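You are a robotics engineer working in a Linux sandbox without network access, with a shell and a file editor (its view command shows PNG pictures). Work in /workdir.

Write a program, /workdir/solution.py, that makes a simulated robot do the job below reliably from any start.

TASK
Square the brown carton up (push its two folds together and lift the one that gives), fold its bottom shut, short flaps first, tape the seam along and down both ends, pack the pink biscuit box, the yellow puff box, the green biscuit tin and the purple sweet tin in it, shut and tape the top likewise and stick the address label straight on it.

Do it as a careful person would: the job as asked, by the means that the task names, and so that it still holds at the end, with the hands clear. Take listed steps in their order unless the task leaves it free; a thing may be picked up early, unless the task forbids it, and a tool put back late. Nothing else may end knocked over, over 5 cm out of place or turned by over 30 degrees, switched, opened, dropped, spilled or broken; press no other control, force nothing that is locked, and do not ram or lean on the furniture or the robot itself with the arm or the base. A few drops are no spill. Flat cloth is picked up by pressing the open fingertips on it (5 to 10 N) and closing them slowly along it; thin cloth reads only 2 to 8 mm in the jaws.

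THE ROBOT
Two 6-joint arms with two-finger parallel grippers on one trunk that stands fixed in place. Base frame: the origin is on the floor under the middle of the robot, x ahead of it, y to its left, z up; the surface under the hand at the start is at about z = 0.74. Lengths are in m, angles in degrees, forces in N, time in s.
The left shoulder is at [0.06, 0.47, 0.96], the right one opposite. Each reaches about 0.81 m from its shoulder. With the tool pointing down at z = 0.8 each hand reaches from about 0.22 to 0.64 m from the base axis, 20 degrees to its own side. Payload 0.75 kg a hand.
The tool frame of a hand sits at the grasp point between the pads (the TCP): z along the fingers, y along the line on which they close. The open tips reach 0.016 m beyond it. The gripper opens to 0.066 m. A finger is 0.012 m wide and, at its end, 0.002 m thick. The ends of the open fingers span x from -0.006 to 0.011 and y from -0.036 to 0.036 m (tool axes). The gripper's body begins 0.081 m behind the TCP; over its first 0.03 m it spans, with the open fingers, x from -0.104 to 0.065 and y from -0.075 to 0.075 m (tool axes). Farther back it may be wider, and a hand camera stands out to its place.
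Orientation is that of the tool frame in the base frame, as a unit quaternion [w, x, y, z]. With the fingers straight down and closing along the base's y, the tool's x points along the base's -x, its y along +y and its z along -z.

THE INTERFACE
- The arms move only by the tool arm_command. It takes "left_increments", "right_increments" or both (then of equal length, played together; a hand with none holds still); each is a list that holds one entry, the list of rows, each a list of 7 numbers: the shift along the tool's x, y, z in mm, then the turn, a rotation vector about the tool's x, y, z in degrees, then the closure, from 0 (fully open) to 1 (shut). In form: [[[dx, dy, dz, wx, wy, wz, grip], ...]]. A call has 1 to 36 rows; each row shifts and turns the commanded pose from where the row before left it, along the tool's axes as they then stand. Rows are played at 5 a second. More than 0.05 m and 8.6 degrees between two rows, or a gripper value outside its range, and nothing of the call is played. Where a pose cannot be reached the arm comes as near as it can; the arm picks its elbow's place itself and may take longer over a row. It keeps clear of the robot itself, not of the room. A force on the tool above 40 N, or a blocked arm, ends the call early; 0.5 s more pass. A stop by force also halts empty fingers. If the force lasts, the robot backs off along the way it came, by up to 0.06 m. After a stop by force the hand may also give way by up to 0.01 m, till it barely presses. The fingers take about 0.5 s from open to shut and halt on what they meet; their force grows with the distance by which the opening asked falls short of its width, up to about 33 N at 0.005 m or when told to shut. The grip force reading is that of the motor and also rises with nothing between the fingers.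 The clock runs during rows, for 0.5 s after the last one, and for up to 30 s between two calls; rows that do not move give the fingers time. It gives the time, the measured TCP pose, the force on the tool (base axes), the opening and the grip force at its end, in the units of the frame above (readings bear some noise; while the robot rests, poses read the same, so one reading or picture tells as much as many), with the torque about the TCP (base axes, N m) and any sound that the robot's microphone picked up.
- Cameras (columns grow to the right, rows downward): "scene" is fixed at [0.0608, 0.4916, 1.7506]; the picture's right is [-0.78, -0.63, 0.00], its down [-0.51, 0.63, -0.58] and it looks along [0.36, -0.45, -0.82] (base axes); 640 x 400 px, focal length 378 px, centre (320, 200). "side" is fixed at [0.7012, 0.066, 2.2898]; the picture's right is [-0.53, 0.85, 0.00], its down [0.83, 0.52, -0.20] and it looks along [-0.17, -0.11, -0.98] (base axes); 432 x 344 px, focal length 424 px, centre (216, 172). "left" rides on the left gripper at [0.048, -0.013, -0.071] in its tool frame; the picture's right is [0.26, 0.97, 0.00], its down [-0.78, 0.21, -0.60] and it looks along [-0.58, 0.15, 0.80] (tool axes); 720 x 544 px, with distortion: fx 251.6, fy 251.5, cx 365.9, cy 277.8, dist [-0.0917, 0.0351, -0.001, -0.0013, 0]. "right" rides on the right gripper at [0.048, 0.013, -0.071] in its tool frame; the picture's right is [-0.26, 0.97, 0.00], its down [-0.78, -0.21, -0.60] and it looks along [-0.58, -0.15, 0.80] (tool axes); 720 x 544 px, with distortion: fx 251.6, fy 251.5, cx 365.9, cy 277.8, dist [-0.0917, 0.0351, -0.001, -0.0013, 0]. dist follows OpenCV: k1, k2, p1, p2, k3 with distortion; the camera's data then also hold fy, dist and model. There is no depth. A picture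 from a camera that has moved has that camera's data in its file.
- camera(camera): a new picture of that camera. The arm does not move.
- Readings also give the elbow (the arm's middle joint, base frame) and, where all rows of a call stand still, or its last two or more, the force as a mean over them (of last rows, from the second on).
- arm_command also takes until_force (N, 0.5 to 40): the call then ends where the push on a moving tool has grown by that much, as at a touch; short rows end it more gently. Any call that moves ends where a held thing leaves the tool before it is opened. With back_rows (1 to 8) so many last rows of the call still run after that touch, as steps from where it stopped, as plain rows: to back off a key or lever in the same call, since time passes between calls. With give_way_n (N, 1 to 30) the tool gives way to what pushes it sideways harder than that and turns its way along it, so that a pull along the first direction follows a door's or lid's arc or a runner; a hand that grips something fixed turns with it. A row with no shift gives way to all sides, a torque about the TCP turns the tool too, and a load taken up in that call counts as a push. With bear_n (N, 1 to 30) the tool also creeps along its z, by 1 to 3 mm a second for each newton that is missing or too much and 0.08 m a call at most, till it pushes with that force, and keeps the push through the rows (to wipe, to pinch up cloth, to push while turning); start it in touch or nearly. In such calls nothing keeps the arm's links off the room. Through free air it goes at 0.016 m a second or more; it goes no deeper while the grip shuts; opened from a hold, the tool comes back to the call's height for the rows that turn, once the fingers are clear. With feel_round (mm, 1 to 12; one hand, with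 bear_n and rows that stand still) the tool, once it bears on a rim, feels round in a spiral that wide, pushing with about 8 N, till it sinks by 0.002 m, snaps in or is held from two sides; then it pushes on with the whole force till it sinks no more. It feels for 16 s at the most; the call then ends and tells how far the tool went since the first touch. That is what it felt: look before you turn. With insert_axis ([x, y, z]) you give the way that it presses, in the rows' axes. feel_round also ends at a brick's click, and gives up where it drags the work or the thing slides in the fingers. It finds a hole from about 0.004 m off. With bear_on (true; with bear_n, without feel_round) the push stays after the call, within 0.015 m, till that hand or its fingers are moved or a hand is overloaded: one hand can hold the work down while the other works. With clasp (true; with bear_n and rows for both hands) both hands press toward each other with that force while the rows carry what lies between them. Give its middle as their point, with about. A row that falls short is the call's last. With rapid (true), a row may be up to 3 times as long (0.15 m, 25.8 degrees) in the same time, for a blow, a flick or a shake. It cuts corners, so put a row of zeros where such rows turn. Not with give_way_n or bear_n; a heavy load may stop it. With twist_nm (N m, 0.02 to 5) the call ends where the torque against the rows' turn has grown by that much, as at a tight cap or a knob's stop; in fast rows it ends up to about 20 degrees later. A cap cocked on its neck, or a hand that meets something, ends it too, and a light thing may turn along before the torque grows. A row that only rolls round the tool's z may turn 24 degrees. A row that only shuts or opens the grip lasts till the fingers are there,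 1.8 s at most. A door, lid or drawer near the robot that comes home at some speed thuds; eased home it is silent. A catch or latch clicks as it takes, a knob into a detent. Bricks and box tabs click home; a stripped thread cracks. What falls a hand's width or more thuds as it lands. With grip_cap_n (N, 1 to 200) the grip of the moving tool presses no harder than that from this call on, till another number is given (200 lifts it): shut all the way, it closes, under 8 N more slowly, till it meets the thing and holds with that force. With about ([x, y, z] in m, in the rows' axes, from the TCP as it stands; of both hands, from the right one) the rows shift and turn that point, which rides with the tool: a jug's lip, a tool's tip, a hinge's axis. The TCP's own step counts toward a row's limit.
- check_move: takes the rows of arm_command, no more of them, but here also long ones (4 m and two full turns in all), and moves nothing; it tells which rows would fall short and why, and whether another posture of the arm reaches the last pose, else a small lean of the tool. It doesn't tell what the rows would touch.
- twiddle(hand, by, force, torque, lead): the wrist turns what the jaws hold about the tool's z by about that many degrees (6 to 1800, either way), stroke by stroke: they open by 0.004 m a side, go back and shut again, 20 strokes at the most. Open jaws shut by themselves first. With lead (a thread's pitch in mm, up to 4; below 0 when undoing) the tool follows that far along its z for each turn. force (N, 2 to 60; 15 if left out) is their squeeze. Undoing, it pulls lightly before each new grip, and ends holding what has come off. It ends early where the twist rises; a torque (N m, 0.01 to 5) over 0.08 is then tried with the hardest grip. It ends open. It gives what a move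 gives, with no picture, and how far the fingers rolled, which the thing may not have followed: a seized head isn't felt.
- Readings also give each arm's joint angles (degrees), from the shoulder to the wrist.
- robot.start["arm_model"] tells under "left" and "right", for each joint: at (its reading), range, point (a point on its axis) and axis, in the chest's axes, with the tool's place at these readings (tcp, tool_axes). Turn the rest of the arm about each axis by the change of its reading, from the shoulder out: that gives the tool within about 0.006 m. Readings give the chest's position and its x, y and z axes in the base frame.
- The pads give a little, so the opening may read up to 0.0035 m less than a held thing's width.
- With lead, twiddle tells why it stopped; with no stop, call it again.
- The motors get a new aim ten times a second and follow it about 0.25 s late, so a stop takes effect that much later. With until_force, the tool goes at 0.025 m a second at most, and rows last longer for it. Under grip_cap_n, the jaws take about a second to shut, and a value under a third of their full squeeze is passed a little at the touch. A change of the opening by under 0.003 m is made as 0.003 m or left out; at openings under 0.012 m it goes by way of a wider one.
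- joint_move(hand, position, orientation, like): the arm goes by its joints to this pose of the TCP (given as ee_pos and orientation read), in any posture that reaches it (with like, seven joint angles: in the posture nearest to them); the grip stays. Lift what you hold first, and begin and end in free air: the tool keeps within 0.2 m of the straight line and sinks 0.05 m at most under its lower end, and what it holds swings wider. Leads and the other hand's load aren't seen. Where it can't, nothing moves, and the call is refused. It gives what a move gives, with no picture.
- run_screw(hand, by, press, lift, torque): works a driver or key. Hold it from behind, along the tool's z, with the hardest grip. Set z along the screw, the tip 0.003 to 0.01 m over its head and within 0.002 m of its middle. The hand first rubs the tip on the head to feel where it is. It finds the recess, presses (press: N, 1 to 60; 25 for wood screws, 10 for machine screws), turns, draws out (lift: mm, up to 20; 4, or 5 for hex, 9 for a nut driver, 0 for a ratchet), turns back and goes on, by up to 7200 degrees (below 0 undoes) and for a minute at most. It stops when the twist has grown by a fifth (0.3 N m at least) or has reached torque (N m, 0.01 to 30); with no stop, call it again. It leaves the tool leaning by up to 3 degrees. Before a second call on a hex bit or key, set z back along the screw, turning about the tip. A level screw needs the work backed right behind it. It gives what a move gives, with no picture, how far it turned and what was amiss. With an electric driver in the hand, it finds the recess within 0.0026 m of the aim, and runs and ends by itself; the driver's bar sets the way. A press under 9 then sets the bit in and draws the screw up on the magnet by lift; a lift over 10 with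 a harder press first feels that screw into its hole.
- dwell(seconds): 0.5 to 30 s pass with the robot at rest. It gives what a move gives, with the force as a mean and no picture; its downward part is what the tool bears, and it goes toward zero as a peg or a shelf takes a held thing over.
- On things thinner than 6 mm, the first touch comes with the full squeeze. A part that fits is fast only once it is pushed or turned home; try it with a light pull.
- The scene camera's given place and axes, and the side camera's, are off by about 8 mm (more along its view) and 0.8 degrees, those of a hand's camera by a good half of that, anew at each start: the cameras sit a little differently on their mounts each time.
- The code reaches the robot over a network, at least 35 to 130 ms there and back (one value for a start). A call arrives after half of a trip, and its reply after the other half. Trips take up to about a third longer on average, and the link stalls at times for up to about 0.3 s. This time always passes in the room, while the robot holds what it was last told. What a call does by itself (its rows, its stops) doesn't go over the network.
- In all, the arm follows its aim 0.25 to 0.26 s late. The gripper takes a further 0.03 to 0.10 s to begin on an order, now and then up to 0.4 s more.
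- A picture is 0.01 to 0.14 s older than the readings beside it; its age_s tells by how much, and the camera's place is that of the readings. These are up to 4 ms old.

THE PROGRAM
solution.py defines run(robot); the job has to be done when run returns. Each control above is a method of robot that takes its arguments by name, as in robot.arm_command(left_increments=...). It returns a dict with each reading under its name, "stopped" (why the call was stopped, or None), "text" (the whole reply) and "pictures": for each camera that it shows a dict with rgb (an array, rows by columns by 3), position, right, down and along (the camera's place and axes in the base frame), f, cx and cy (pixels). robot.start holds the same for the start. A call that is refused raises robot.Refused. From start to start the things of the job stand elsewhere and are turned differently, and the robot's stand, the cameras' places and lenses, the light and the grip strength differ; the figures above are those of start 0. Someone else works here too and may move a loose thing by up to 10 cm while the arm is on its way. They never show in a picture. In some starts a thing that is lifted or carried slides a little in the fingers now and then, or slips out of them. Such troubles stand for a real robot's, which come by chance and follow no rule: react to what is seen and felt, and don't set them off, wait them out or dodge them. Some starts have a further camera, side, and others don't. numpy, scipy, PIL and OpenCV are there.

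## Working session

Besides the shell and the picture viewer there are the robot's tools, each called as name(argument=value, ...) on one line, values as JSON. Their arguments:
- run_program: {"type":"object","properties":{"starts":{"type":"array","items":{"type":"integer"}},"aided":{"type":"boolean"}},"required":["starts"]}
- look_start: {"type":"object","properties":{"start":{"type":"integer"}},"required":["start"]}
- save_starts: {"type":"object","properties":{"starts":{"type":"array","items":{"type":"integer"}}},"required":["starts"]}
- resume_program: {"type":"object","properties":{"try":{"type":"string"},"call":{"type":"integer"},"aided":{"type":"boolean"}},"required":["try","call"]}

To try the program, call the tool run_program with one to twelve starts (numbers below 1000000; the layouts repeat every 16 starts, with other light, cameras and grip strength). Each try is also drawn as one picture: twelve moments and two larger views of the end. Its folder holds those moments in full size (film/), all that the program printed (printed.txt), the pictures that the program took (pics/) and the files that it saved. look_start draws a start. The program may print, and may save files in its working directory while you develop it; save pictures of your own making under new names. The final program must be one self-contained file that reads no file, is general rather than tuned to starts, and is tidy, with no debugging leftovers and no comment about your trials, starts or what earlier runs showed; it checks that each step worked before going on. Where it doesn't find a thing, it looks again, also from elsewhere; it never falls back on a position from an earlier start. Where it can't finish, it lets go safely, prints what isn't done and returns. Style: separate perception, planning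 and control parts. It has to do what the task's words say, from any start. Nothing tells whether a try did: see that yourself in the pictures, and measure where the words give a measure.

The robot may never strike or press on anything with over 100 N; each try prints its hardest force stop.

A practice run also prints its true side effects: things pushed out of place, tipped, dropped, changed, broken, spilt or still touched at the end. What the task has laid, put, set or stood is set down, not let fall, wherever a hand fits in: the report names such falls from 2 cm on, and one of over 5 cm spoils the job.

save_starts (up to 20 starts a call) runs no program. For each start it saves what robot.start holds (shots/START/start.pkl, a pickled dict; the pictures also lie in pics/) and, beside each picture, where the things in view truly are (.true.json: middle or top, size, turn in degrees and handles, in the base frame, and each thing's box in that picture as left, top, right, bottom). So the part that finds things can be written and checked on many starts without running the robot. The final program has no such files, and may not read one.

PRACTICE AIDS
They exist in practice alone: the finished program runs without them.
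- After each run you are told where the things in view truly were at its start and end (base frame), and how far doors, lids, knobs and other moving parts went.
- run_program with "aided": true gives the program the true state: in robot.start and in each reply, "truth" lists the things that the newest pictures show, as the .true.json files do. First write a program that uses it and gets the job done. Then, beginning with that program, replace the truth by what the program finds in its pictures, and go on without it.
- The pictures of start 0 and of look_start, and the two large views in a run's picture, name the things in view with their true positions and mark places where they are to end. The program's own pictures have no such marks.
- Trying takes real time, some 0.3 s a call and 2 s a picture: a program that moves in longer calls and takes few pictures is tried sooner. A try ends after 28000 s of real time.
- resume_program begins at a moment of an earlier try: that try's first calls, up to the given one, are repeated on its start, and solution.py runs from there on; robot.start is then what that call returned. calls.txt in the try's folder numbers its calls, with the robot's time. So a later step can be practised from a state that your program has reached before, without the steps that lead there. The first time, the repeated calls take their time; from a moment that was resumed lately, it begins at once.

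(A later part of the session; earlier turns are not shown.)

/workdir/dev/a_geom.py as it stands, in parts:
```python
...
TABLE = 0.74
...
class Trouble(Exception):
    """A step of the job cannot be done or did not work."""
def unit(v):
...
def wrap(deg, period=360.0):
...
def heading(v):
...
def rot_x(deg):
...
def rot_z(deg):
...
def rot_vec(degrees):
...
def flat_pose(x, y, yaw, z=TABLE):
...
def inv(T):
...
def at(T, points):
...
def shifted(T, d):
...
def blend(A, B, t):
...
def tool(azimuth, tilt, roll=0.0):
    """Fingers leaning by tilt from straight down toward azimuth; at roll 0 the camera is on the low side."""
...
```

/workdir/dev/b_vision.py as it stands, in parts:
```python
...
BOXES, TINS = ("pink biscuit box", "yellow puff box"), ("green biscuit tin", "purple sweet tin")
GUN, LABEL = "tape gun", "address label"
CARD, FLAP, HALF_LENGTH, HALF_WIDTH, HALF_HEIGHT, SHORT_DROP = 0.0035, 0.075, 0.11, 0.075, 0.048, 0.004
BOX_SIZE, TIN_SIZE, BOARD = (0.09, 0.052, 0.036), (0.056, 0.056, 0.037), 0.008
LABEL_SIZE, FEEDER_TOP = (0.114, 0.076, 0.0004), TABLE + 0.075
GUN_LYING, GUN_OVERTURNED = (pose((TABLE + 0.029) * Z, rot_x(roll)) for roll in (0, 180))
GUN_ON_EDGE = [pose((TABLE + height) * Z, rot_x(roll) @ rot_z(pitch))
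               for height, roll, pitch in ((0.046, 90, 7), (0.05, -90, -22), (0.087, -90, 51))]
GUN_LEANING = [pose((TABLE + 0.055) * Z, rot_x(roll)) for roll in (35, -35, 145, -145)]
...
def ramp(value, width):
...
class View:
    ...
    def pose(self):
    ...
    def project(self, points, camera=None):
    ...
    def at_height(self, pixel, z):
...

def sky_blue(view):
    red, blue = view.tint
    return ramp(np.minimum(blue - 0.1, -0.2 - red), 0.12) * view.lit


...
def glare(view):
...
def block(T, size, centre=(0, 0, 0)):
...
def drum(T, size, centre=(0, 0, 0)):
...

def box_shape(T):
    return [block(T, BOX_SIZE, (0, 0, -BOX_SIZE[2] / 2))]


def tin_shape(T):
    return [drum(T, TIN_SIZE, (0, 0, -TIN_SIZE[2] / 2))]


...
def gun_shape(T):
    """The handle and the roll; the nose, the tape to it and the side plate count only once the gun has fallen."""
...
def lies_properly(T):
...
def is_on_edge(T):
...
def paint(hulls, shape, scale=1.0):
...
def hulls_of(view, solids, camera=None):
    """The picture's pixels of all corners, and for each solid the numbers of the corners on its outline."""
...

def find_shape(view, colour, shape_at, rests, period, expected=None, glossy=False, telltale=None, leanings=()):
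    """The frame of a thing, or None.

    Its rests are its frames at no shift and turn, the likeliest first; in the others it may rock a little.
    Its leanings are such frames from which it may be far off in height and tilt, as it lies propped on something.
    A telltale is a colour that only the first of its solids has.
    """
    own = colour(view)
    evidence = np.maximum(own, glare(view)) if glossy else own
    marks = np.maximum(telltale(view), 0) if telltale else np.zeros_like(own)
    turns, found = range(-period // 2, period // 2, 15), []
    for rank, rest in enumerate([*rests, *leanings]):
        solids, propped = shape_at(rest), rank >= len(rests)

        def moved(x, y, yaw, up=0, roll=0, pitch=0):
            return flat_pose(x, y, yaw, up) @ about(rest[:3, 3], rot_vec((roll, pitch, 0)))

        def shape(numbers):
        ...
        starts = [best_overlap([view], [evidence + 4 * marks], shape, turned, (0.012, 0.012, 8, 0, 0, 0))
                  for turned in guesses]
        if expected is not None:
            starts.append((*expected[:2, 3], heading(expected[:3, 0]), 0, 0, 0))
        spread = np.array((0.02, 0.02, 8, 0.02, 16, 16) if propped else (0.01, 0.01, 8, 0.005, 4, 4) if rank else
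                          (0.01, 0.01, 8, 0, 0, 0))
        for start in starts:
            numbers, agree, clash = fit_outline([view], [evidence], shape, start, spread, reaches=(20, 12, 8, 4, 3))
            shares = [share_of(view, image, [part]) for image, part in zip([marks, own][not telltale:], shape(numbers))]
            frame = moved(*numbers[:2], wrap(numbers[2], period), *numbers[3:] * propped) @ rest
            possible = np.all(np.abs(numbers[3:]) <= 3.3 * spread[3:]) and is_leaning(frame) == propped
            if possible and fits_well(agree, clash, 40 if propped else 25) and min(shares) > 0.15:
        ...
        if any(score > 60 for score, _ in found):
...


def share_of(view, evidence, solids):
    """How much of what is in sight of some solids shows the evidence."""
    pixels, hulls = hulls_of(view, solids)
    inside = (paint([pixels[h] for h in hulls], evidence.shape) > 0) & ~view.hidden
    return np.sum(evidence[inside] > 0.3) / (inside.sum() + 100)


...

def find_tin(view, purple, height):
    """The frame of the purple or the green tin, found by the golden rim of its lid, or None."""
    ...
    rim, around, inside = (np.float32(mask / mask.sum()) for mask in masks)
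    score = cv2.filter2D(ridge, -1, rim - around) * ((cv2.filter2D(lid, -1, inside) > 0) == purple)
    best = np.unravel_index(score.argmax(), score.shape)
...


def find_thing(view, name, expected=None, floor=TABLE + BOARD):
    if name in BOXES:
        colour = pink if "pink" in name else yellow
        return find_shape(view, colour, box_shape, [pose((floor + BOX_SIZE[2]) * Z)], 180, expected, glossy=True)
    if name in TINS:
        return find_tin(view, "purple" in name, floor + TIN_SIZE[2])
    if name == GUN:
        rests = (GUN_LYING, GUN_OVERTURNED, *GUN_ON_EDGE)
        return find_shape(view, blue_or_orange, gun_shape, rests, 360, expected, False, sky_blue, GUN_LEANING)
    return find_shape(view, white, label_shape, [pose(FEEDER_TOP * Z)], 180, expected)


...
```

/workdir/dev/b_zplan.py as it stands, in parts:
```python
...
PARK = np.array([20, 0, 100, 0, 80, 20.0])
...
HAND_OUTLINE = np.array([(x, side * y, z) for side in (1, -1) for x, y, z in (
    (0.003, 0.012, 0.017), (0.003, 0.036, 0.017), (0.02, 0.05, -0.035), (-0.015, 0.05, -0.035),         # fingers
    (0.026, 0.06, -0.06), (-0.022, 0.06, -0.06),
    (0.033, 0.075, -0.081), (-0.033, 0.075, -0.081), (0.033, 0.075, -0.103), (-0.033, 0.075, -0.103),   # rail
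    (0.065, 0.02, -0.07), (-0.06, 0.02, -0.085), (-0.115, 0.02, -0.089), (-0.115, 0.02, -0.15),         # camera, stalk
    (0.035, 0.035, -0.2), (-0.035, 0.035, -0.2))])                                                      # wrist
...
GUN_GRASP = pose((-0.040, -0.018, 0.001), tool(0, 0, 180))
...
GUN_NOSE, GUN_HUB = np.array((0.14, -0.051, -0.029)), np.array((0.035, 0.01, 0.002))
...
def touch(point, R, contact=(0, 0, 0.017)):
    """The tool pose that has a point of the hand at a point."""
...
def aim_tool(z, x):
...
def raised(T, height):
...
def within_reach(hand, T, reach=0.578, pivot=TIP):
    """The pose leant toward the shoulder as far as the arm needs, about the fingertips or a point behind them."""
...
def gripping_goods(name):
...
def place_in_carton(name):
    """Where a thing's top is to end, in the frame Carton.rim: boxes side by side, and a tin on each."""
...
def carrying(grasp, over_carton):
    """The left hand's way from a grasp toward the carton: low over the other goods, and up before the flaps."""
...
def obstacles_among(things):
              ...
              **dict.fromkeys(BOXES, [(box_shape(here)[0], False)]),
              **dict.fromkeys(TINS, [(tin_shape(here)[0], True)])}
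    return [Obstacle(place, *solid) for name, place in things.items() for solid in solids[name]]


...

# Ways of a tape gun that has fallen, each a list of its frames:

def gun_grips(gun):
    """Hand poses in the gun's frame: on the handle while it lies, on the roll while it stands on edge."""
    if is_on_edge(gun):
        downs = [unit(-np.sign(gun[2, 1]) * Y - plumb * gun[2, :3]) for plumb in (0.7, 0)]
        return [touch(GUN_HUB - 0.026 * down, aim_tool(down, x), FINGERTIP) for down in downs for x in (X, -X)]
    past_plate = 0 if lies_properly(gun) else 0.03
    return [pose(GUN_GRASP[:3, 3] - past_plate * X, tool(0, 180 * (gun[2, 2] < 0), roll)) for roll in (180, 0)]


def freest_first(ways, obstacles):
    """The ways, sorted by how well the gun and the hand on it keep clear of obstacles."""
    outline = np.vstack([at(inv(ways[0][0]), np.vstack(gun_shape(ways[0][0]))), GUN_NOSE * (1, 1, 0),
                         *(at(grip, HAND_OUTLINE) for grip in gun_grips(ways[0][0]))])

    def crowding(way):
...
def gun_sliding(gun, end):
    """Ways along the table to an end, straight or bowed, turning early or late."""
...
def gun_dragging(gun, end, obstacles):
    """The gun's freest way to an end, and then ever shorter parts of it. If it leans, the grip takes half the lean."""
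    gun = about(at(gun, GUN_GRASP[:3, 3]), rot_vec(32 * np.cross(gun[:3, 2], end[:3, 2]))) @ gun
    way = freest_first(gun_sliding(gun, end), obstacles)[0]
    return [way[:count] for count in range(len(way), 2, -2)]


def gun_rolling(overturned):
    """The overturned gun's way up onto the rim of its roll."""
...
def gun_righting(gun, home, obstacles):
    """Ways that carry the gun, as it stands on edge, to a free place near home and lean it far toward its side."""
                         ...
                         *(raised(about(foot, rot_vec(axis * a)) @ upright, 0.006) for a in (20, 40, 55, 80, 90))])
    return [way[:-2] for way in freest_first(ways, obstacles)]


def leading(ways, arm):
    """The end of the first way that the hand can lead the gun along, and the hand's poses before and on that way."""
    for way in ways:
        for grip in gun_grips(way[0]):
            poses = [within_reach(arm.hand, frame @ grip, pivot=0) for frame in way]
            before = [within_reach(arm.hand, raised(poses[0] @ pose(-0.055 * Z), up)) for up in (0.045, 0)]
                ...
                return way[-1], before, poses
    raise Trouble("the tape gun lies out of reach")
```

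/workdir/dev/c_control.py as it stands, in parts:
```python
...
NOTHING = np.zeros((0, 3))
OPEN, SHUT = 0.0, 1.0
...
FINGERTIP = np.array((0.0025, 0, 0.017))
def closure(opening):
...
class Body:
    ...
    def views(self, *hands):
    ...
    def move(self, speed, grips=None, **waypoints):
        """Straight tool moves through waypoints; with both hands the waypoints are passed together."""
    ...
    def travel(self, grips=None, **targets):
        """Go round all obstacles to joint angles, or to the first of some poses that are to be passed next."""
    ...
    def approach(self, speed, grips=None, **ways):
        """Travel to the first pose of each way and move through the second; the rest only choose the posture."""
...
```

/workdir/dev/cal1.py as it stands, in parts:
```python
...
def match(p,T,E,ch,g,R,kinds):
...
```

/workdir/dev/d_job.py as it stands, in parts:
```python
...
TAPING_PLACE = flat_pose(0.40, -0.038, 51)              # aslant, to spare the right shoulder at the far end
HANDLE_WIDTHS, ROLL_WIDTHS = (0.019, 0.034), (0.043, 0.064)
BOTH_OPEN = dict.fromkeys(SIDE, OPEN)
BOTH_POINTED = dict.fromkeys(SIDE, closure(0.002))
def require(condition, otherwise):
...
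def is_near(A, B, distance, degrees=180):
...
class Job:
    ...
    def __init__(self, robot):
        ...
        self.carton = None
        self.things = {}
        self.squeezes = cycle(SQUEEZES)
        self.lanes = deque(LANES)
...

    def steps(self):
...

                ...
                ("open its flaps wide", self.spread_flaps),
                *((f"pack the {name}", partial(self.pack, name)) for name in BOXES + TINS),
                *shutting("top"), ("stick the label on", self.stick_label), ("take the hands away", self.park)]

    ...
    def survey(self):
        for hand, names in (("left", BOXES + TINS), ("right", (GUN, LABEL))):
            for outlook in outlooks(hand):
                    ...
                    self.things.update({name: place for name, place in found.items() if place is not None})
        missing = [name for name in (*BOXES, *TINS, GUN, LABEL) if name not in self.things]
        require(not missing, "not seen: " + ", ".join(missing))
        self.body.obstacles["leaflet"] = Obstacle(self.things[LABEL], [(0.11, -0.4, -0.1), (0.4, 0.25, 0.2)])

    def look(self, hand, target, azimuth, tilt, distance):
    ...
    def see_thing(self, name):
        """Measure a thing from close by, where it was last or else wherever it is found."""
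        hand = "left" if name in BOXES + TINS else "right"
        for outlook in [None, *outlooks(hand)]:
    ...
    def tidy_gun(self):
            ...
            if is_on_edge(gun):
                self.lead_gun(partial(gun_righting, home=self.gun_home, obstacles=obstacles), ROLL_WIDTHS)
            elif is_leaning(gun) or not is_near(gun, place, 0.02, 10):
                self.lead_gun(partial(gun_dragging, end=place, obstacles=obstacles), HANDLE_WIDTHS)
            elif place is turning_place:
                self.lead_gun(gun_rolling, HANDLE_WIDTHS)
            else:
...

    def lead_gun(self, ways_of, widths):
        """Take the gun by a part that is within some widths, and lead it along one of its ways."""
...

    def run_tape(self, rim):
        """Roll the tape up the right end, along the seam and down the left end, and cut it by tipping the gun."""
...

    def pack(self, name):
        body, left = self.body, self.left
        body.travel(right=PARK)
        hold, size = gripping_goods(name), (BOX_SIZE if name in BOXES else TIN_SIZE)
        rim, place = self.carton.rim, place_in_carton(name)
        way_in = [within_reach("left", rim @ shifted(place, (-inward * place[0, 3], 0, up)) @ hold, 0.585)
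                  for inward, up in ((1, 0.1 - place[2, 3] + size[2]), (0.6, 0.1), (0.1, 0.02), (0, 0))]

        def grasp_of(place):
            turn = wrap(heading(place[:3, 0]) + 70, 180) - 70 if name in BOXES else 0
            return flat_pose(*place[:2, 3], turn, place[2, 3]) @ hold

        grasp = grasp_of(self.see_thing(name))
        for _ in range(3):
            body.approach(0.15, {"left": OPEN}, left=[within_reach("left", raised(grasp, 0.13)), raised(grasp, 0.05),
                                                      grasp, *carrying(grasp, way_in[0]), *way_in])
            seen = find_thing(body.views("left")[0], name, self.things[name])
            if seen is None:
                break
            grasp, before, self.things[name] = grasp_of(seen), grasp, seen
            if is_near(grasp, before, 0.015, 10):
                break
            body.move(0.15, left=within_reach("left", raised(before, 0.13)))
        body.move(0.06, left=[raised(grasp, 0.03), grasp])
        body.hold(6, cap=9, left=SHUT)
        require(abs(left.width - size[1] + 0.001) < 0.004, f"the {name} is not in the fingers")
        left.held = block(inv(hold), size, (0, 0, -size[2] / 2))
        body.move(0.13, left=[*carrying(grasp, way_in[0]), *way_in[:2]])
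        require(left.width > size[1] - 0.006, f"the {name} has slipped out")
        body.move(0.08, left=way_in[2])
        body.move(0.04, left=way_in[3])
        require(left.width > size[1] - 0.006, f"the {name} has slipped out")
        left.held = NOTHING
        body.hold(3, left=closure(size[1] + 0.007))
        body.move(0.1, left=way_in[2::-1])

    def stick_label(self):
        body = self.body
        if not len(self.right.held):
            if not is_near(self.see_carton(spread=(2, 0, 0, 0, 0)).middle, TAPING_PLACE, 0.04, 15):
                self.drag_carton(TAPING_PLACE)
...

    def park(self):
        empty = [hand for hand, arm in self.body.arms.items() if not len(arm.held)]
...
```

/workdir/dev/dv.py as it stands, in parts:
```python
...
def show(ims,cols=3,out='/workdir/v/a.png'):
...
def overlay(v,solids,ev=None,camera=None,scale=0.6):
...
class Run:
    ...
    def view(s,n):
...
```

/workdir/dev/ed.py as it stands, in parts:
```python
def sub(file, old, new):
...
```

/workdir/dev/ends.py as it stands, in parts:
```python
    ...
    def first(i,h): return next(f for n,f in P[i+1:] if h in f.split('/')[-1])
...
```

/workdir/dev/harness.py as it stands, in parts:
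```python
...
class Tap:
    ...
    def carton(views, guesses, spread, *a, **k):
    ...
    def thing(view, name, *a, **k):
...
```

View /workdir/v/a.png

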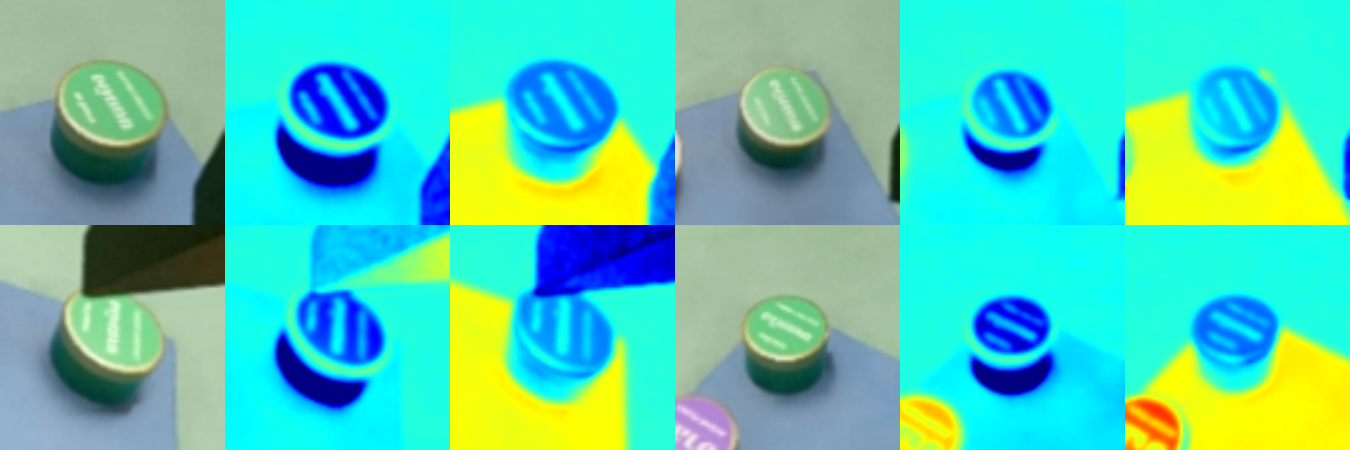

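```bash
cd /workdir/dev; mkdir -p bak4; cp a_geom.py b_vision.py b_zplan.py c_control.py d_job.py z_run.py harness.py bak4/; cat ed.py; cat > /tmp/e.py <<'E'
from ed import sub
V,P,J='b_vision.py','b_zplan.py','d_job.py'
sub(V,'''GUN, LABEL = "tape gun", "address label"
''','''GOODS, GUN, LABEL = BOXES + TINS, "tape gun", "address label"
''')
sub(V,'''def sky_blue(view):''','''def purple(view):
    red, blue = view.tint
    return ramp(np.minimum(red - 0.03, blue - 0.2), 0.12) * view.lit


def deep_green(view):
    red, blue = view.tint
    return ramp(np.minimum(-0.5 - red, 0.1 - blue), 0.12) * view.lit


def sky_blue(view):''')
sub(V,'''def box_shape(T):
    return [block(T, BOX_SIZE, (0, 0, -BOX_SIZE[2] / 2))]


def tin_shape(T):
    return [drum(T, TIN_SIZE, (0, 0, -TIN_SIZE[2] / 2))]
''','''def size_of(name):
    return BOX_SIZE if name in BOXES else TIN_SIZE


def box_shape(T):
    return [block(T, BOX_SIZE, (0, 0, -BOX_SIZE[2] / 2))]


def tin_shape(T):
    """The lid, and the whole tin."""
    return [drum(T, (*TIN_SIZE[:2], height), (0, 0, -height / 2)) for height in (0.01, TIN_SIZE[2])]
''')
sub(V,'''def find_shape(view, colour, shape_at, rests, period, expected=None, glossy=False, telltale=None, leanings=()):''',
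'''def find_shape(view, colours, shape_at, rests, period, expected=None, telltale=None, leanings=()):''')
sub(V,'''    Its rests are its frames''','''    The first of the colours is its own; the others may show on it too.
    Its rests are its frames''')
sub(V,'''    own = colour(view)
    evidence = np.maximum(own, glare(view)) if glossy else own
''','''    own, *others = (colour(view) for colour in colours)
    evidence = np.max([own, *others], axis=0)
''')
sub(V,'''def share_of(view, evidence, solids):
    """How much of what is in sight of some solids shows the evidence."""
    pixels, hulls = hulls_of(view, solids)
    inside = (paint([pixels[h] for h in hulls], evidence.shape) > 0) & ~view.hidden
    return np.sum(evidence[inside] > 0.3) / (inside.sum() + 100)
''','''def in_sight(view, solid):
    pixels, hulls = hulls_of(view, [solid])
    return (paint([pixels[hulls[0]]], view.light.shape) > 0) & ~view.hidden


def share_of(view, evidence, solid):
    """How much of what is in sight of a solid shows the evidence."""
    inside = in_sight(view, solid)
    return np.sum(evidence[inside] > 0.3) / (inside.sum() + 100)


def is_off_board(view, solid):
    """Whether a solid has more of the table's green than of the order board's blue round its foot."""
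    middle = solid.mean(axis=0)
    foot = (solid - middle) * (1.5, 1.5, 0) + (*middle[:2], TABLE)
    around = in_sight(view, foot) & ~in_sight(view, (solid - middle) * 1.1 + middle)
    red, blue = view.tint
    return np.sum((np.sign(blue) * (red < -0.12) * view.lit)[around]) < -30
''')
sub(V,'share_of(view, image, [part])','share_of(view, image, part)')
sub(V,'''def find_tin(view, purple, height):''','''def find_tin(view, is_purple, height):''')
sub(V,'> 0) == purple)','> 0) == is_purple)')
sub(V,'''def find_thing(view, name, expected=None, floor=TABLE + BOARD):
    if name in BOXES:
        colour = pink if "pink" in name else yellow
        return find_shape(view, colour, box_shape, [pose((floor + BOX_SIZE[2]) * Z)], 180, expected, glossy=True)
    if name in TINS:
        return find_tin(view, "purple" in name, floor + TIN_SIZE[2])
    if name == GUN:
        rests = (GUN_LYING, GUN_OVERTURNED, *GUN_ON_EDGE)
        return find_shape(view, blue_or_orange, gun_shape, rests, 360, expected, False, sky_blue, GUN_LEANING)
    return find_shape(view, white, label_shape, [pose(FEEDER_TOP * Z)], 180, expected)
''','''def find_goods(view, name, expected):
    """The frame of a box or tin that stands, or else lies on its side, on the board, the table or as expected."""
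    (_, width, height), colour = size_of(name), (pink, yellow, deep_green, purple)[GOODS.index(name)]
    floor = TABLE + BOARD if expected is None else max(TABLE + BOARD, expected[2, 3] - height)
    standing, lying = pose((floor + height) * Z), pose((0, -height / 2, floor + width / 2), rot_x(90))
    if name in BOXES:
        shape, place = box_shape, find_shape(view, (colour, glare), box_shape, [standing], 180, expected)
    else:
        shape, place = tin_shape, find_tin(view, colour is purple, standing[2, 3])
    if place is None:
        colours, telltale = ((colour, glare), None) if name in BOXES else ((colour, glare, yellow), yellow)
        place = find_shape(view, colours, shape, [lying], 360, None, telltale)
    if place is not None and is_off_board(view, shape(place)[-1]):
        place = pose(view.at_height(view.project(place[:3, 3]), place[2, 3] - floor + TABLE), place[:3, :3])
    return place


def find_thing(view, name, expected=None):
    if name in GOODS:
        return find_goods(view, name, expected)
    if name == GUN:
        rests = (GUN_LYING, GUN_OVERTURNED, *GUN_ON_EDGE)
        return find_shape(view, [blue_or_orange], gun_shape, rests, 360, expected, sky_blue, GUN_LEANING)
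    return find_shape(view, [white], label_shape, [pose(FEEDER_TOP * Z)], 180, expected)
''')
sub(P,'''[(tin_shape(here)[0], True)]''','''[(tin_shape(here)[1], True)]''')
sub(P,'''# Ways of a tape gun that has fallen, each a list of its frames:

def gun_grips(gun):
    """Hand poses in the gun's frame: on the handle while it lies, on the roll while it stands on edge."""
    if is_on_edge(gun):
        downs = [unit(-np.sign(gun[2, 1]) * Y - plumb * gun[2, :3]) for plumb in (0.7, 0)]
        return [touch(GUN_HUB - 0.026 * down, aim_tool(down, x), FINGERTIP) for down in downs for x in (X, -X)]
    past_plate = 0 if lies_properly(gun) else 0.03
    return [pose(GUN_GRASP[:3, 3] - past_plate * X, tool(0, 180 * (gun[2, 2] < 0), roll)) for roll in (180, 0)]


def freest_first(ways, obstacles):
    """The ways, sorted by how well the gun and the hand on it keep clear of obstacles."""
    outline = np.vstack([at(inv(ways[0][0]), np.vstack(gun_shape(ways[0][0]))), GUN_NOSE * (1, 1, 0),
                         *(at(grip, HAND_OUTLINE) for grip in gun_grips(ways[0][0]))])
''','''# Ways of a thing that has fallen, each a list of its frames:

def grips_on(name, thing):
    """Hand poses in a thing's frame: across goods on their side; on the gun's handle, or on its roll while on edge."""
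    if name in GOODS:
        down = -thing[2, :3]
        point = -size_of(name)[2] / 2 * Z - 0.008 * down
        return [touch(point, aim_tool(down, np.cross(down, z)), FINGERTIP) for z in (Z, -Z)]
    if is_on_edge(thing):
        downs = [unit(-np.sign(thing[2, 1]) * Y - plumb * thing[2, :3]) for plumb in (0.7, 0)]
        return [touch(GUN_HUB - 0.026 * down, aim_tool(down, x), FINGERTIP) for down in downs for x in (X, -X)]
    past_plate = 0 if lies_properly(thing) else 0.03
    return [pose(GUN_GRASP[:3, 3] - past_plate * X, tool(0, 180 * (thing[2, 2] < 0), roll)) for roll in (180, 0)]


def freest_first(name, ways, obstacles):
    """The ways, sorted by how well the thing and the hand on it keep clear of obstacles."""
    start = ways[0][0]
    own = [at(inv(start), np.vstack(gun_shape(start))), GUN_NOSE * (1, 1, 0)] if name == GUN else box_shape(np.eye(4))
    outline = np.vstack([*own, *(at(grip, HAND_OUTLINE) for grip in grips_on(name, start))])
''')
sub(P,'freest_first(gun_sliding(gun, end), obstacles)','freest_first(GUN, gun_sliding(gun, end), obstacles)')
sub(P,'''    return [way[:-2] for way in freest_first(ways, obstacles)]


def leading(ways, arm):
    """The end of the first way that the hand can lead the gun along, and the hand's poses before and on that way."""
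    for way in ways:
        for grip in gun_grips(way[0]):
''','''    return [way[:-2] for way in freest_first(GUN, ways, obstacles)]


def goods_righting(name, thing, home, obstacles):
    """Ways that carry a box or tin, as it lies on its side, to its home and lean it there toward its bottom."""
    ways, (_, width, height) = [], size_of(name)
    foot = at(inv(thing), at(thing, -height * Z) - width / 2 * Z)
    for yaw in sorted(range(-180, 180, 30), key=abs):
        turned = rot_z(yaw) @ thing[:3, :3]
        edge = home[:3, 3] + turned[:, 2] * width / 2 + (0.003 - height) * Z
        level, leant = (touch(edge, rot_vec(np.cross(turned[:, 2], Z) * a) @ turned, foot) for a in (0, 52))
        lifted = [blend(thing, level, t) for t in np.linspace(0, 1, 5)] + [blend(level, leant, 0.5), leant]
        ways.append([thing, *(raised(frame, 0.055) for frame in lifted), leant])
    return freest_first(name, ways, obstacles)


def leading(name, ways, arm):
    """The end of the first way that the hand can lead a thing along, and the hand's poses before and on that way."""
    for way in ways:
        for grip in grips_on(name, way[0]):
''')
sub(P,'raise Trouble("the tape gun lies out of reach")','raise Trouble(f"the {name} lies out of reach")')

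sub(J,'HANDLE_WIDTHS, ROLL_WIDTHS = (0.019, 0.034), (0.043, 0.064)\n','HANDLE_WIDTHS, ROLL_WIDTHS, GOODS_HEIGHTS = (0.019, 0.034), (0.043, 0.064), (0.031, 0.042)\nGENTLE, FIRM = 9, 200                                   # limits of the grip force\n')
sub(J,'''        self.things = {}
''','''        self.things, self.surveyed = {}, {}
''')
sub(J,'for name in BOXES + TINS),','for name in GOODS),')
sub(J,'(("left", BOXES + TINS),','(("left", GOODS),')
sub(J,'(*BOXES, *TINS, GUN, LABEL)','(*GOODS, GUN, LABEL)')
sub(J,'''        self.body.obstacles["leaflet"]''','''        self.surveyed = dict(self.things)
        self.body.obstacles["leaflet"]''')
sub(J,'if name in BOXES + TINS else "right"','if name in GOODS else "right"')
sub(J,'''                self.lead_gun(partial(gun_righting, home=self.gun_home, obstacles=obstacles), ROLL_WIDTHS)''','''                self.lead(GUN, gun_righting(gun, self.gun_home, obstacles), ROLL_WIDTHS)''')
sub(J,'''self.lead_gun(partial(gun_dragging, end=place, obstacles=obstacles), HANDLE_WIDTHS)''','''self.lead(GUN, gun_dragging(gun, place, obstacles), HANDLE_WIDTHS)''')
sub(J,'''self.lead_gun(gun_rolling, HANDLE_WIDTHS)''','''self.lead(GUN, gun_rolling(gun), HANDLE_WIDTHS)''')
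s=open(J).read(); a=s.index('    def lead_gun('); b=s.index('    def run_tape(')
s=s[:a]+s[b:]; open(J,'w').write(s)
sub(J,'''    def park(self):''','''    def lead(self, name, ways, widths):
        """Take a fallen thing by a part that is within some widths, and lead it along one of its ways."""
        body, (hand, cap) = self.body, ("left", GENTLE) if name in GOODS else ("right", FIRM)
        arm = body.arms[hand]
        end, before, poses = leading(name, ways, arm)
        body.approach(0.1, {hand: closure(widths[1] + 0.024)}, **{hand: before + poses})
        for aside in (0, 0.005, -0.005, 0.01, -0.01):
            body.move(0.05, **{hand: [T @ pose(aside * Y) for T in (before[-1], poses[0])]})
            if (inv(arm.pose) @ arm.goal)[2, 3] < 0.009:
                break
            body.move(0.08, **{hand: before[-1] @ pose(aside * Y)})
        else:
            raise Trouble(f"the fingers do not pass round the {name}")
        body.hold(6, cap=cap, **{hand: SHUT})
        require(widths[0] < arm.width < widths[1], f"the {name} is not in the fingers")
        self.things[name] = end
        body.move(0.05, **{hand: poses})
        body.hold(4, **{hand: closure(widths[1] + 0.034)})
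        clear = poses[-1] @ pose(-0.1 * Z)
        body.move(0.05, **{hand: [within_reach(hand, T) for T in (clear, raised(clear, 0.04))]})

    def park(self):''')
s=open(J).read(); a=s.index('    def pack(self, name):'); b=s.index('    def stick_label(')
s=s[:a]+'''    def pack(self, name):
        """Put a box or tin in its place in the carton. After a slip it is looked for there first."""
        body, left = self.body, self.left
        body.travel(right=PARK)
        hold, size = gripping_goods(name), size_of(name)
        rim, place = self.carton.rim, place_in_carton(name)
        packed = rim @ pose(place[:3, 3] * (1.25, 1, 1) - 0.005 * Z, rot_z(-90))
        way_in = [within_reach("left", rim @ shifted(place, (-inward * place[0, 3], 0, up)) @ hold, 0.585)
                  for inward, up in ((1, 0.1 - place[2, 3] + size[2]), (0.6, 0.1), (0.1, 0.02), (0, 0))]

        def grasp_of(place):
            turn = wrap(heading(place[:3, 0]) + 70, 180) - 70 if name in BOXES else 0
            return flat_pose(*place[:2, 3], turn, place[2, 3]) @ hold

        for looks_left in (2, 1, 0):
            grasp = grasp_of(self.see_upright(name))
            if is_near(grasp, grasp_of(packed), 0.014, 15):
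                return
            body.approach(0.15, {"left": OPEN}, left=[within_reach("left", raised(grasp, 0.13)), raised(grasp, 0.05),
                                                      grasp, *carrying(grasp, way_in[0]), *way_in])
            seen = find_thing(body.views("left")[0], name, self.things[name])
            if seen is not None and lies_properly(seen) and is_near(grasp_of(seen), grasp, 0.015, 10):
                grasp = grasp_of(seen)
                break
            if looks_left:
                body.move(0.15, left=within_reach("left", raised(grasp, 0.13)))
        body.move(0.06, left=[raised(grasp, 0.03), grasp])
        body.hold(6, cap=GENTLE, left=SHUT)
        require(abs(left.width - size[1] + 0.001) < 0.004, f"the {name} is not in the fingers")
        self.things[name], left.held = packed, block(inv(hold), size, (0, 0, -size[2] / 2))
        body.move(0.13, left=[*carrying(grasp, way_in[0]), *way_in[:2]])
        require(left.width > size[1] - 0.006, f"the {name} has slipped out")
        body.move(0.08, left=way_in[2])
        body.move(0.04, left=way_in[3])
        require(left.width > size[1] - 0.006, f"the {name} has slipped out")
        left.held = NOTHING
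        body.hold(3, left=closure(size[1] + 0.007))
        body.move(0.1, left=way_in[2::-1])

    def see_upright(self, name):
        """Measure a box or tin; if it has fallen on its side, set it upright first."""
        others = {other: place for other, place in self.things.items() if other != name}
        obstacles = [self.body.obstacles["carton"], *obstacles_among(others)]
        for _ in range(3):
            place = self.see_thing(name)
            if lies_properly(place):
                return place
            self.lead(name, goods_righting(name, place, self.surveyed[name], obstacles), GOODS_HEIGHTS)
        raise Trouble(f"the {name} does not stay upright")

'''+s[b:]
s=s.replace('cap=200','cap=FIRM').replace('find_shape(view, white, label_shape','find_shape(view, [white], label_shape')
open(J,'w').write(s)
E
PYTHONPATH=. python3 /tmp/e.py; grep -n "cap=" d_job.py; grep -n "def closure" -A3 c_control.py; awk 'length>120{print FILENAME": "FNR}' a_geom.py b_vision.py b_zplan.py c_control.py d_job.py z_run.py; cat q23.py | head -30
```

```text
def sub(file, old, new):
    s = open(file).read()
    assert s.count(old) == 1, (file, s.count(old), old)
    open(file, 'w').write(s.replace(old, new))
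293:        body.hold(6, cap=FIRM, left=shutting, right=shutting)
362:        body.hold(5, cap=FIRM, right=SHUT)
569:        body.hold(6, cap=GENTLE, left=SHUT)
615:        body.hold(4, cap=FIRM, right=SHUT)
682:        body.hold(6, cap=cap, **{hand: SHUT})
19:def closure(opening):
20-    return float(np.clip(1 - opening / FULL_OPENING, 0, 1))
21-
22-
exec(open('dv.py').read())
import time
from collections import Counter
sets=pickle.load(open('gunset.pkl','rb')); mode=sys.argv[1]; runs={}; res=Counter(); t0=time.time(); out=[]
sel=[s for i,s in enumerate(sets) if (s[2] if mode=='f' else (not s[2] and i%3==0))]
if mode=='f':  # thin out repeats
    seen=Counter(); keep=[]
    for s in sel:
        seen[s[0]]+=1
        if (seen[s[0]]<=14 or s[0].startswith('123')) and s[0][:3] not in ('115','120'): keep.append(s)
    sel=keep
for d,n,fallen,t,c in sel:
    R=runs.get(d) or runs.setdefault(d,Run(d)); v=R.view(n)
    if c is not None and len(sys.argv)>2: v.in_the_way=[*v.in_the_way,*Carton(c[0],*c[1][:4],c[1][4:]).solids()]
    T=find_thing(v,GUN)
    if t is None and fallen:
        G=flat_pose(0.383,-0.366,-71,0)@GUN_OVERTURNED if n<520 else flat_pose(0.427,-0.351,8,0)@GUN_OVERTURNED if n<530 else flat_pose(0.40,-0.478,41,0)@GUN_ON_EDGE[1]
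        t=dict(centre=G[:3,3],handles=[at(G,(-0.094,-0.018,0))],tilt=np.degrees(np.arccos(G[2,2])),yaw=0)
    if T is None: r='none'
    elif t is None: r='?'
    else: r='ok' if np.linalg.norm(T[:3,3]-t['centre'])<0.025 and np.linalg.norm(at(T,(-0.094,-0.018,0))-t['handles'][0])<0.035 and abs(np.degrees(np.arccos(np.clip(T[2,2],-1,1)))-t['tilt'])<22 else 'WRONG'
    res[r]+=1; out.append((d,n,r,T,t))
    if r=='WRONG' or (r=='?' and fallen): print(d[:3],n,r,T[:3,3],round(heading(T[:3,0])),T[2,1:3].round(1),t and (t['centre'],t['yaw'],t['tilt']))
print(res,(time.time()-t0)/len(sel)); print('none:',[(d[:3],n) for d,n,r,_,_ in out if r=='none']); pickle.dump(out,open(f'gunout_{mode}.pkl','wb'))
if mode=='n': e=np.array([[*((T[:2,3]-t['centre'][:2])*1000),wrap(heading(T[:3,0])-t['yaw'])] for _,_,r,T,t in out if r=='ok']); print(e.mean(0),e.std(0))
```

```bash
cd /workdir/dev; cat > /tmp/e.py <<'E'
from ed import sub
V,P,J='b_vision.py','b_zplan.py','d_job.py'
s=open(V).read(); a=s.index('def find_goods('); b=s.index('    if name == GUN:\n        rests')
s=s[:a]+'''def find_goods(view, name, floor, expected=None):
    """The frame of a box or tin that stands, or else lies on its side, on a floor; or None."""
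    (_, width, height), colour = size_of(name), (pink, yellow, deep_green, purple)[GOODS.index(name)]
    standing, lying = pose((floor + height) * Z), pose((0, -height / 2, floor + width / 2), rot_x(90))
    if name in BOXES:
        place = find_shape(view, (colour, glare), box_shape, [standing], 180, expected)
        return find_shape(view, (colour, glare), box_shape, [lying], 180) if place is None else place
    place = find_tin(view, colour is purple, standing[2, 3])
    return find_shape(view, (colour, glare, yellow), tin_shape, [lying], 360, None, yellow) if place is None else place


def find_thing(view, name, expected=None):
    if name in GOODS:
        place = find_goods(view, name, TABLE + BOARD, expected)
        if place is not None and is_off_board(view, (box_shape if name in BOXES else tin_shape)(place)[-1]):
            return pose(view.at_height(view.project(place[:3, 3]), place[2, 3] - BOARD), place[:3, :3])
        return place
'''+s[b:]; open(V,'w').write(s)
sub(J,'''        self.things, self.surveyed = {}, {}
''','''        self.things, self.surveyed, self.lifted = {}, {}, set()
''')
sub(J,'''        """Put a box or tin in its place in the carton. After a slip it is looked for there first."""
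''','')
sub(J,'''        packed = rim @ pose(place[:3, 3] * (1.25, 1, 1) - 0.005 * Z, rot_z(-90))
''','''        packed = rim @ pose(place[:3, 3] * (1.25, 1, 1) - 0.005 * Z, rot_z(-90))
''')
sub(J,'grasp = grasp_of(self.see_upright(name))','grasp = grasp_of(self.see_goods(name, packed))')
sub(J,'''        self.things[name], left.held = packed, block(inv(hold), size, (0, 0, -size[2] / 2))
''','''        self.lifted.add(name)
        left.held = block(inv(hold), size, (0, 0, -size[2] / 2))
''')
sub(J,'''    def see_upright(self, name):
        """Measure a box or tin; if it has fallen on its side, set it upright first."""
        others = {other: place for other, place in self.things.items() if other != name}
''','''    def see_goods(self, name, packed):
        """Measure a box or tin. It may have slipped into the carton, or onto its side: then it is set upright first."""
        if name in self.lifted:
            place = find_goods(self.look("left", packed[:3, 3], 0, 0, 0.3), name, packed[2, 3] - size_of(name)[2])
            if place is not None and lies_properly(place) and is_near(place, self.carton.rim, 0.08):
                return place
        others = {other: self.things[other] for other in GOODS[GOODS.index(name) + 1:]}
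''')
E
PYTHONPATH=. python3 /tmp/e.py; awk 'length>120{print FILENAME": "FNR}' a_geom.py b_vision.py b_zplan.py c_control.py d_job.py z_run.py
cat > q34.py <<'E'
# goods finder on recorded views: normal cases
exec(open('dv.py').read())
import os,time,re
from collections import Counter
res=Counter(); errs=[]; t0=time.time()
ds=[d.split('/')[-2] for d in sorted(glob.glob('/workdir/runs/*/')) if os.path.exists(d+'rec.pkl') and re.match(sys.argv[1],d.split('/')[-2])]
for d in ds:
    R=Run(d); L=open(R.d+'log.txt').read().split('\n'); exp={}
    for l in L:
        m=re.match(r'\s+thing (\d+) ((?:pink|yellow|green|purple) \w+ \w+) (None|\(array\(\[(.*?)\]\), (-?\d+))(.*)',l)
        if not m: continue
        n,name=int(m[1]),m[2]; old=None if m[3]=='None' else flat_pose(*eval(m[4])[:2],int(m[5]),eval(m[4])[2]); v=R.view(n)
        T=find_thing(v,name,exp.get(name)); tr=v.d['truth'].get(name)
        if old is not None: exp[name]=old
        k=('none' if old is None else 'old', 'none' if T is None else 'side' if not lies_properly(T) else 'table' if T[2,3]<0.78 else 'board')
        res[k]+=1
        if k not in (('old','board'),('none','none')): print(d[:3],d[9:],n,name[:6],k,None if T is None else (T[:3,3],round(heading(T[:3,0]))),tr and (tr['centre'],tr['yaw'],tr.get('tilt')),flush=True)
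print(res,time.time()-t0)
E
(python3 q34.py '12[37]_' > /tmp/o1 2>&1 &); python3 q34.py '135_' 2>&1 | cut -c1-150; sleep 20; cat /tmp/o1
```

```text
135 406 358 pink b ('none', 'side') (array([0.461, 0.157, 0.766]), 47) ([0.448, 0.169, 0.758], 47.0, 0)
135 406 361 pink b ('none', 'side') (array([0.46 , 0.155, 0.766]), 43) ([0.448, 0.169, 0.758], 47.0, 0)
135 406 367 pink b ('old', 'table') (array([0.448, 0.168, 0.776]), 46) ([0.448, 0.169, 0.758], 47.0, 0)
135 406 370 pink b ('old', 'table') (array([0.45 , 0.166, 0.776]), 48) ([0.448, 0.169, 0.758], 47.0, 0)
135 406 393 pink b ('old', 'table') (array([0.451, 0.163, 0.776]), 54) ([0.449, 0.165, 0.758], 52.0, 0)
135 406 413 pink b ('old', 'table') (array([0.45 , 0.163, 0.776]), 54) ([0.449, 0.165, 0.758], 52.0, 0)
135 406 456 yellow ('none', 'side') (array([0.404, 0.177, 0.766]), 54) ([0.389, 0.188, 0.766], 55.0, 90)
135 406 459 yellow ('none', 'side') (array([0.405, 0.176, 0.766]), 54) ([0.389, 0.188, 0.766], 55.0, 90)
135 406 468 yellow ('none', 'side') (array([0.405, 0.176, 0.766]), 55) ([0.389, 0.188, 0.766], 55.0, 90)
135 406 471 yellow ('none', 'side') (array([0.406, 0.178, 0.766]), 57) ([0.389, 0.188, 0.766], 55.0, 90)
135 406 497 yellow ('none', 'side') (array([0.404, 0.177, 0.766]), 54) ([0.389, 0.188, 0.766], 55.0, 90)
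135 406 500 yellow ('none', 'side') (array([0.406, 0.176, 0.766]), 54) ([0.389, 0.188, 0.766], 55.0, 90)
135 406 509 yellow ('none', 'side') (array([0.405, 0.176, 0.766]), 55) ([0.389, 0.188, 0.766], 55.0, 90)
135 406 512 yellow ('none', 'side') (array([0.407, 0.177, 0.766]), 57) ([0.389, 0.188, 0.766], 55.0, 90)
135 406 538 yellow ('none', 'side') (array([0.404, 0.176, 0.766]), 54) ([0.389, 0.188, 0.766], 55.0, 90)
135 406 541 yellow ('none', 'side') (array([0.406, 0.176, 0.766]), 54) ([0.389, 0.188, 0.766], 55.0, 90)
135 406 550 yellow ('none', 'side') (array([0.405, 0.176, 0.766]), 55) ([0.389, 0.188, 0.766], 55.0, 90)
135 406 553 yellow ('none', 'side') (array([0.406, 0.177, 0.766]), 56) ([0.389, 0.188, 0.766], 55.0, 90)
135 406 733 purple ('none', 'side') (array([0.48 , 0.254, 0.776]), 148) ([0.471, 0.237, 0.775], -26.0, 87)
135 406 748 purple ('none', 'side') (array([0.484, 0.247, 0.776]), 143) ([0.471, 0.237, 0.775], -26.0, 87)
135 406 774 purple ('none', 'side') (array([0.478, 0.255, 0.776]), 152) ([0.471, 0.237, 0.775], -26.0, 87)
135 406 789 purple ('none', 'side') (array([0.479, 0.252, 0.776]), 144) ([0.471, 0.237, 0.775], -26.0, 87)
135 406 815 purple ('none', 'side') (array([0.48 , 0.254, 0.776]), 148) ([0.471, 0.237, 0.775], -26.0, 87)
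135 406 821 purple ('none', 'side') (array([0.482, 0.25 , 0.776]), 143) ([0.471, 0.237, 0.775], -26.0, 87)
135 406 830 purple ('none', 'side') (array([0.479, 0.252, 0.776]), 144) ([0.471, 0.237, 0.775], -26.0, 87)
135 408 468 pink b ('old', 'table') (array([0.344, 0.177, 0.776]), -38) ([0.334, 0.177, 0.758], -36.0, 0)
135 408 471 pink b ('old', 'table') (array([0.342, 0.18 , 0.776]), -36) ([0.334, 0.177, 0.758], -36.0, 0)
135 408 520 yellow ('old', 'table') (array([0.298, 0.451, 0.776]), 0) ([0.288, 0.447, 0.766], 0.0, 0)
135 408 538 yellow ('old', 'table') (array([0.329, 0.209, 0.776]), -49) ([0.321, 0.208, 0.758], -47.0, 0)
135 408 541 yellow ('old', 'table') (array([0.327, 0.211, 0.776]), -47) ([0.321, 0.208, 0.758], -47.0, 0)
135 408 668 green  ('old', 'table') (array([0.387, 0.18 , 0.777]), 0) ([0.379, 0.174, 0.758], 0.0, 0)
135 408 671 green  ('old', 'table') (array([0.385, 0.178, 0.777]), 0) ([0.379, 0.174, 0.758], 0.0, 0)
135 408 675 green  ('old', 'table') (array([0.384, 0.179, 0.777]), 0) ([0.379, 0.174, 0.758], 0.0, 0)
135 408 791 purple ('old', 'table') (array([0.388, 0.194, 0.777]), 0) ([0.382, 0.181, 0.758], 0.0, 0)
135 408 794 purple ('old', 'table') (array([0.387, 0.185, 0.777]), 0) ([0.382, 0.181, 0.758], 0.0, 0)
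135 408 798 purple ('old', 'table') (array([0.387, 0.187, 0.777]), 0) ([0.382, 0.181, 0.758], 0.0, 0)
Counter({('none', 'none'): 127, ('old', 'board'): 28, ('none', 'side'): 21, ('old', 'table'): 15}) 25.309877634048462
123 208 338 pink b ('old', 'table') (array([0.341, 0.32 , 0.776]), -27) None
123 210 383 pink b ('old', 'table') (array([0.374, 0.382, 0.776]), -90) None
123 210 398 yellow ('old', 'table') (array([0.47 , 0.382, 0.776]), 90) None
123 211 352 yellow ('old', 'table') (array([0.41 , 0.365, 0.776]), 56) None
123 211 374 yellow ('old', 'table') (array([0.407, 0.366, 0.776]), 57) None
123 213 374 pink b ('old', 'table') (array([0.353, 0.349, 0.776]), -81) None
123 213 389 yellow ('old', 'table') (array([0.447, 0.365, 0.776]), -81) None
123 216 112 pink b ('none', 'side') (array([0.293, 0.336, 0.774]), 0) None
123 216 371 pink b ('old', 'table') (array([0.299, 0.354, 0.776]), 0) None
123 216 386 yellow ('old', 'table') (array([0.297, 0.451, 0.776]), 0) None
123 220 346 pink b ('old', 'table') (array([0.319, 0.373, 0.776]), -38) None
123 220 350 pink b ('old', 'table') (array([0.322, 0.369, 0.776]), -38) None
123 220 365 yellow ('old', 'table') (array([0.381, 0.445, 0.776]), -38) None
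127 218 345 pink b ('old', 'table') (array([0.361, 0.339, 0.776]), -10) None
127 218 360 yellow ('old', 'table') (array([0.379, 0.434, 0.776]), -11) None
127 221 360 yellow ('old', 'table') (array([0.456, 0.365, 0.776]), 22) None
127 222 339 pink b ('old', 'table') (array([0.415, 0.391, 0.776]), 77) None
127 222 354 yellow ('old', 'table') (array([0.507, 0.369, 0.776]), 77) None
127 223 341 pink b ('old', 'table') (array([0.378, 0.371, 0.776]), -80) None
127 223 356 yellow ('old', 'table') (array([0.472, 0.388, 0.776]), -80) None
127 226 353 yellow ('old', 'table') (array([0.47 , 0.382, 0.776]), 90) None
127 236 342 pink b ('old', 'table') (array([0.32 , 0.373, 0.776]), -38) None
127 236 346 pink b ('old', 'table') (array([0.322, 0.37 , 0.776]), -38) None
Counter({('old', 'board'): 220, ('none', 'none'): 23, ('old', 'table'): 22, ('none', 'side'): 1}) 21.0823712348938
```

```bash
cd /workdir/dev; cat > q35.py <<'E'
exec(open('dv.py').read())
import os,re
rows=[]
ds=[d.split('/')[-2] for d in sorted(glob.glob('/workdir/runs/*/')) if os.path.exists(d+'rec.pkl') and re.match('12[37]_|135_',d.split('/')[-2])]
for d in ds:
    R=Run(d); L=open(R.d+'log.txt').read().split('\n')
    for l in L:
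        m=re.match(r'\s+thing (\d+) ((?:pink|yellow|green|purple) \w+ \w+) (None|\(array\(\[(.*?)\]\), (-?\d+))(.*)',l)
        if not m or m[3]=='None': continue
        n,name=int(m[1]),m[2]; T=flat_pose(*eval(m[4])[:2],int(m[5]),eval(m[4])[2]); v=R.view(n); tr=v.d['truth'].get(name)
        solid=(box_shape if name in BOXES else tin_shape)(T)[-1]; mid=solid.mean(0); red,blue=v.tint; out=[]
        for k in (1.25,1.4,1.6):
            foot=(solid-mid)*(k,k,0)+(*mid[:2],TABLE+BOARD); around=in_sight(v,foot)&~in_sight(v,solid)
            g=(red<-0.12)*v.lit*around; out+=[int(np.sum(g*(blue>0.05))),int(np.sum(g*(blue<-0.05)))]
        rows.append((tr is not None and tr['centre'][2]<0.76,d[9:],n,name[:4],round(np.linalg.norm(v.pose[:3,3]-mid),2),out))
for k in range(3):
    f=lambda r:(r[5][2*k]+3)/(r[5][2*k]+r[5][2*k+1]+6)
    print('k',k,'off',np.round(sorted(f(r) for r in rows if r[0]),2)); print('  on',[(round(f(r),2),r[1],r[2],r[4],r[5][2*k:2*k+2]) for r in sorted((r for r in rows if not r[0]),key=f)[:7]])
R=Run('135_start406'); ims=[]
for n in (358,361):
    v=R.view(n); ims.append(overlay(v,box_shape(flat_pose(0.448,0.169,47,0.776)),scale=0.8))
show(ims,2)
E
python3 q35.py
```

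```text
k 0 off [0.   0.   0.   0.   0.   0.   0.   0.   0.   0.01 0.01 0.01 0.06 0.17]
  on [(0.5, '408', 497, np.float64(0.43), [0, 0]), (0.5, '408', 504, np.float64(0.14), [0, 0]), (0.5, '408', 694, np.float64(0.36), [0, 0]), (0.64, '211', 374, np.float64(0.27), [628, 357]), (0.66, '227', 106, np.float64(0.34), [496, 254]), (0.71, '211', 352, np.float64(0.26), [741, 299]), (0.72, '223', 106, np.float64(0.36), [220, 85])]
k 1 off [0.   0.   0.   0.   0.   0.   0.   0.   0.   0.01 0.06 0.08 0.09 0.18]
  on [(0.5, '408', 497, np.float64(0.43), [0, 0]), (0.5, '408', 504, np.float64(0.14), [0, 0]), (0.5, '408', 694, np.float64(0.36), [0, 0]), (0.51, '220', 350, np.float64(0.15), [2547, 2436]), (0.52, '236', 346, np.float64(0.15), [2625, 2470]), (0.54, '223', 356, np.float64(0.14), [4902, 4187]), (0.54, '211', 374, np.float64(0.27), [1448, 1210])]
k 2 off [0.   0.   0.   0.   0.   0.   0.   0.   0.   0.   0.09 0.1  0.1  0.18]
  on [(0.47, '223', 356, np.float64(0.14), [7149, 7937]), (0.49, '236', 346, np.float64(0.15), [5998, 6286]), (0.49, '223', 341, np.float64(0.14), [7035, 7309]), (0.5, '408', 497, np.float64(0.43), [0, 0]), (0.5, '408', 504, np.float64(0.14), [0, 0]), (0.5, '408', 694, np.float64(0.36), [0, 0]), (0.5, '210', 383, np.float64(0.14), [8509, 8440])]
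```

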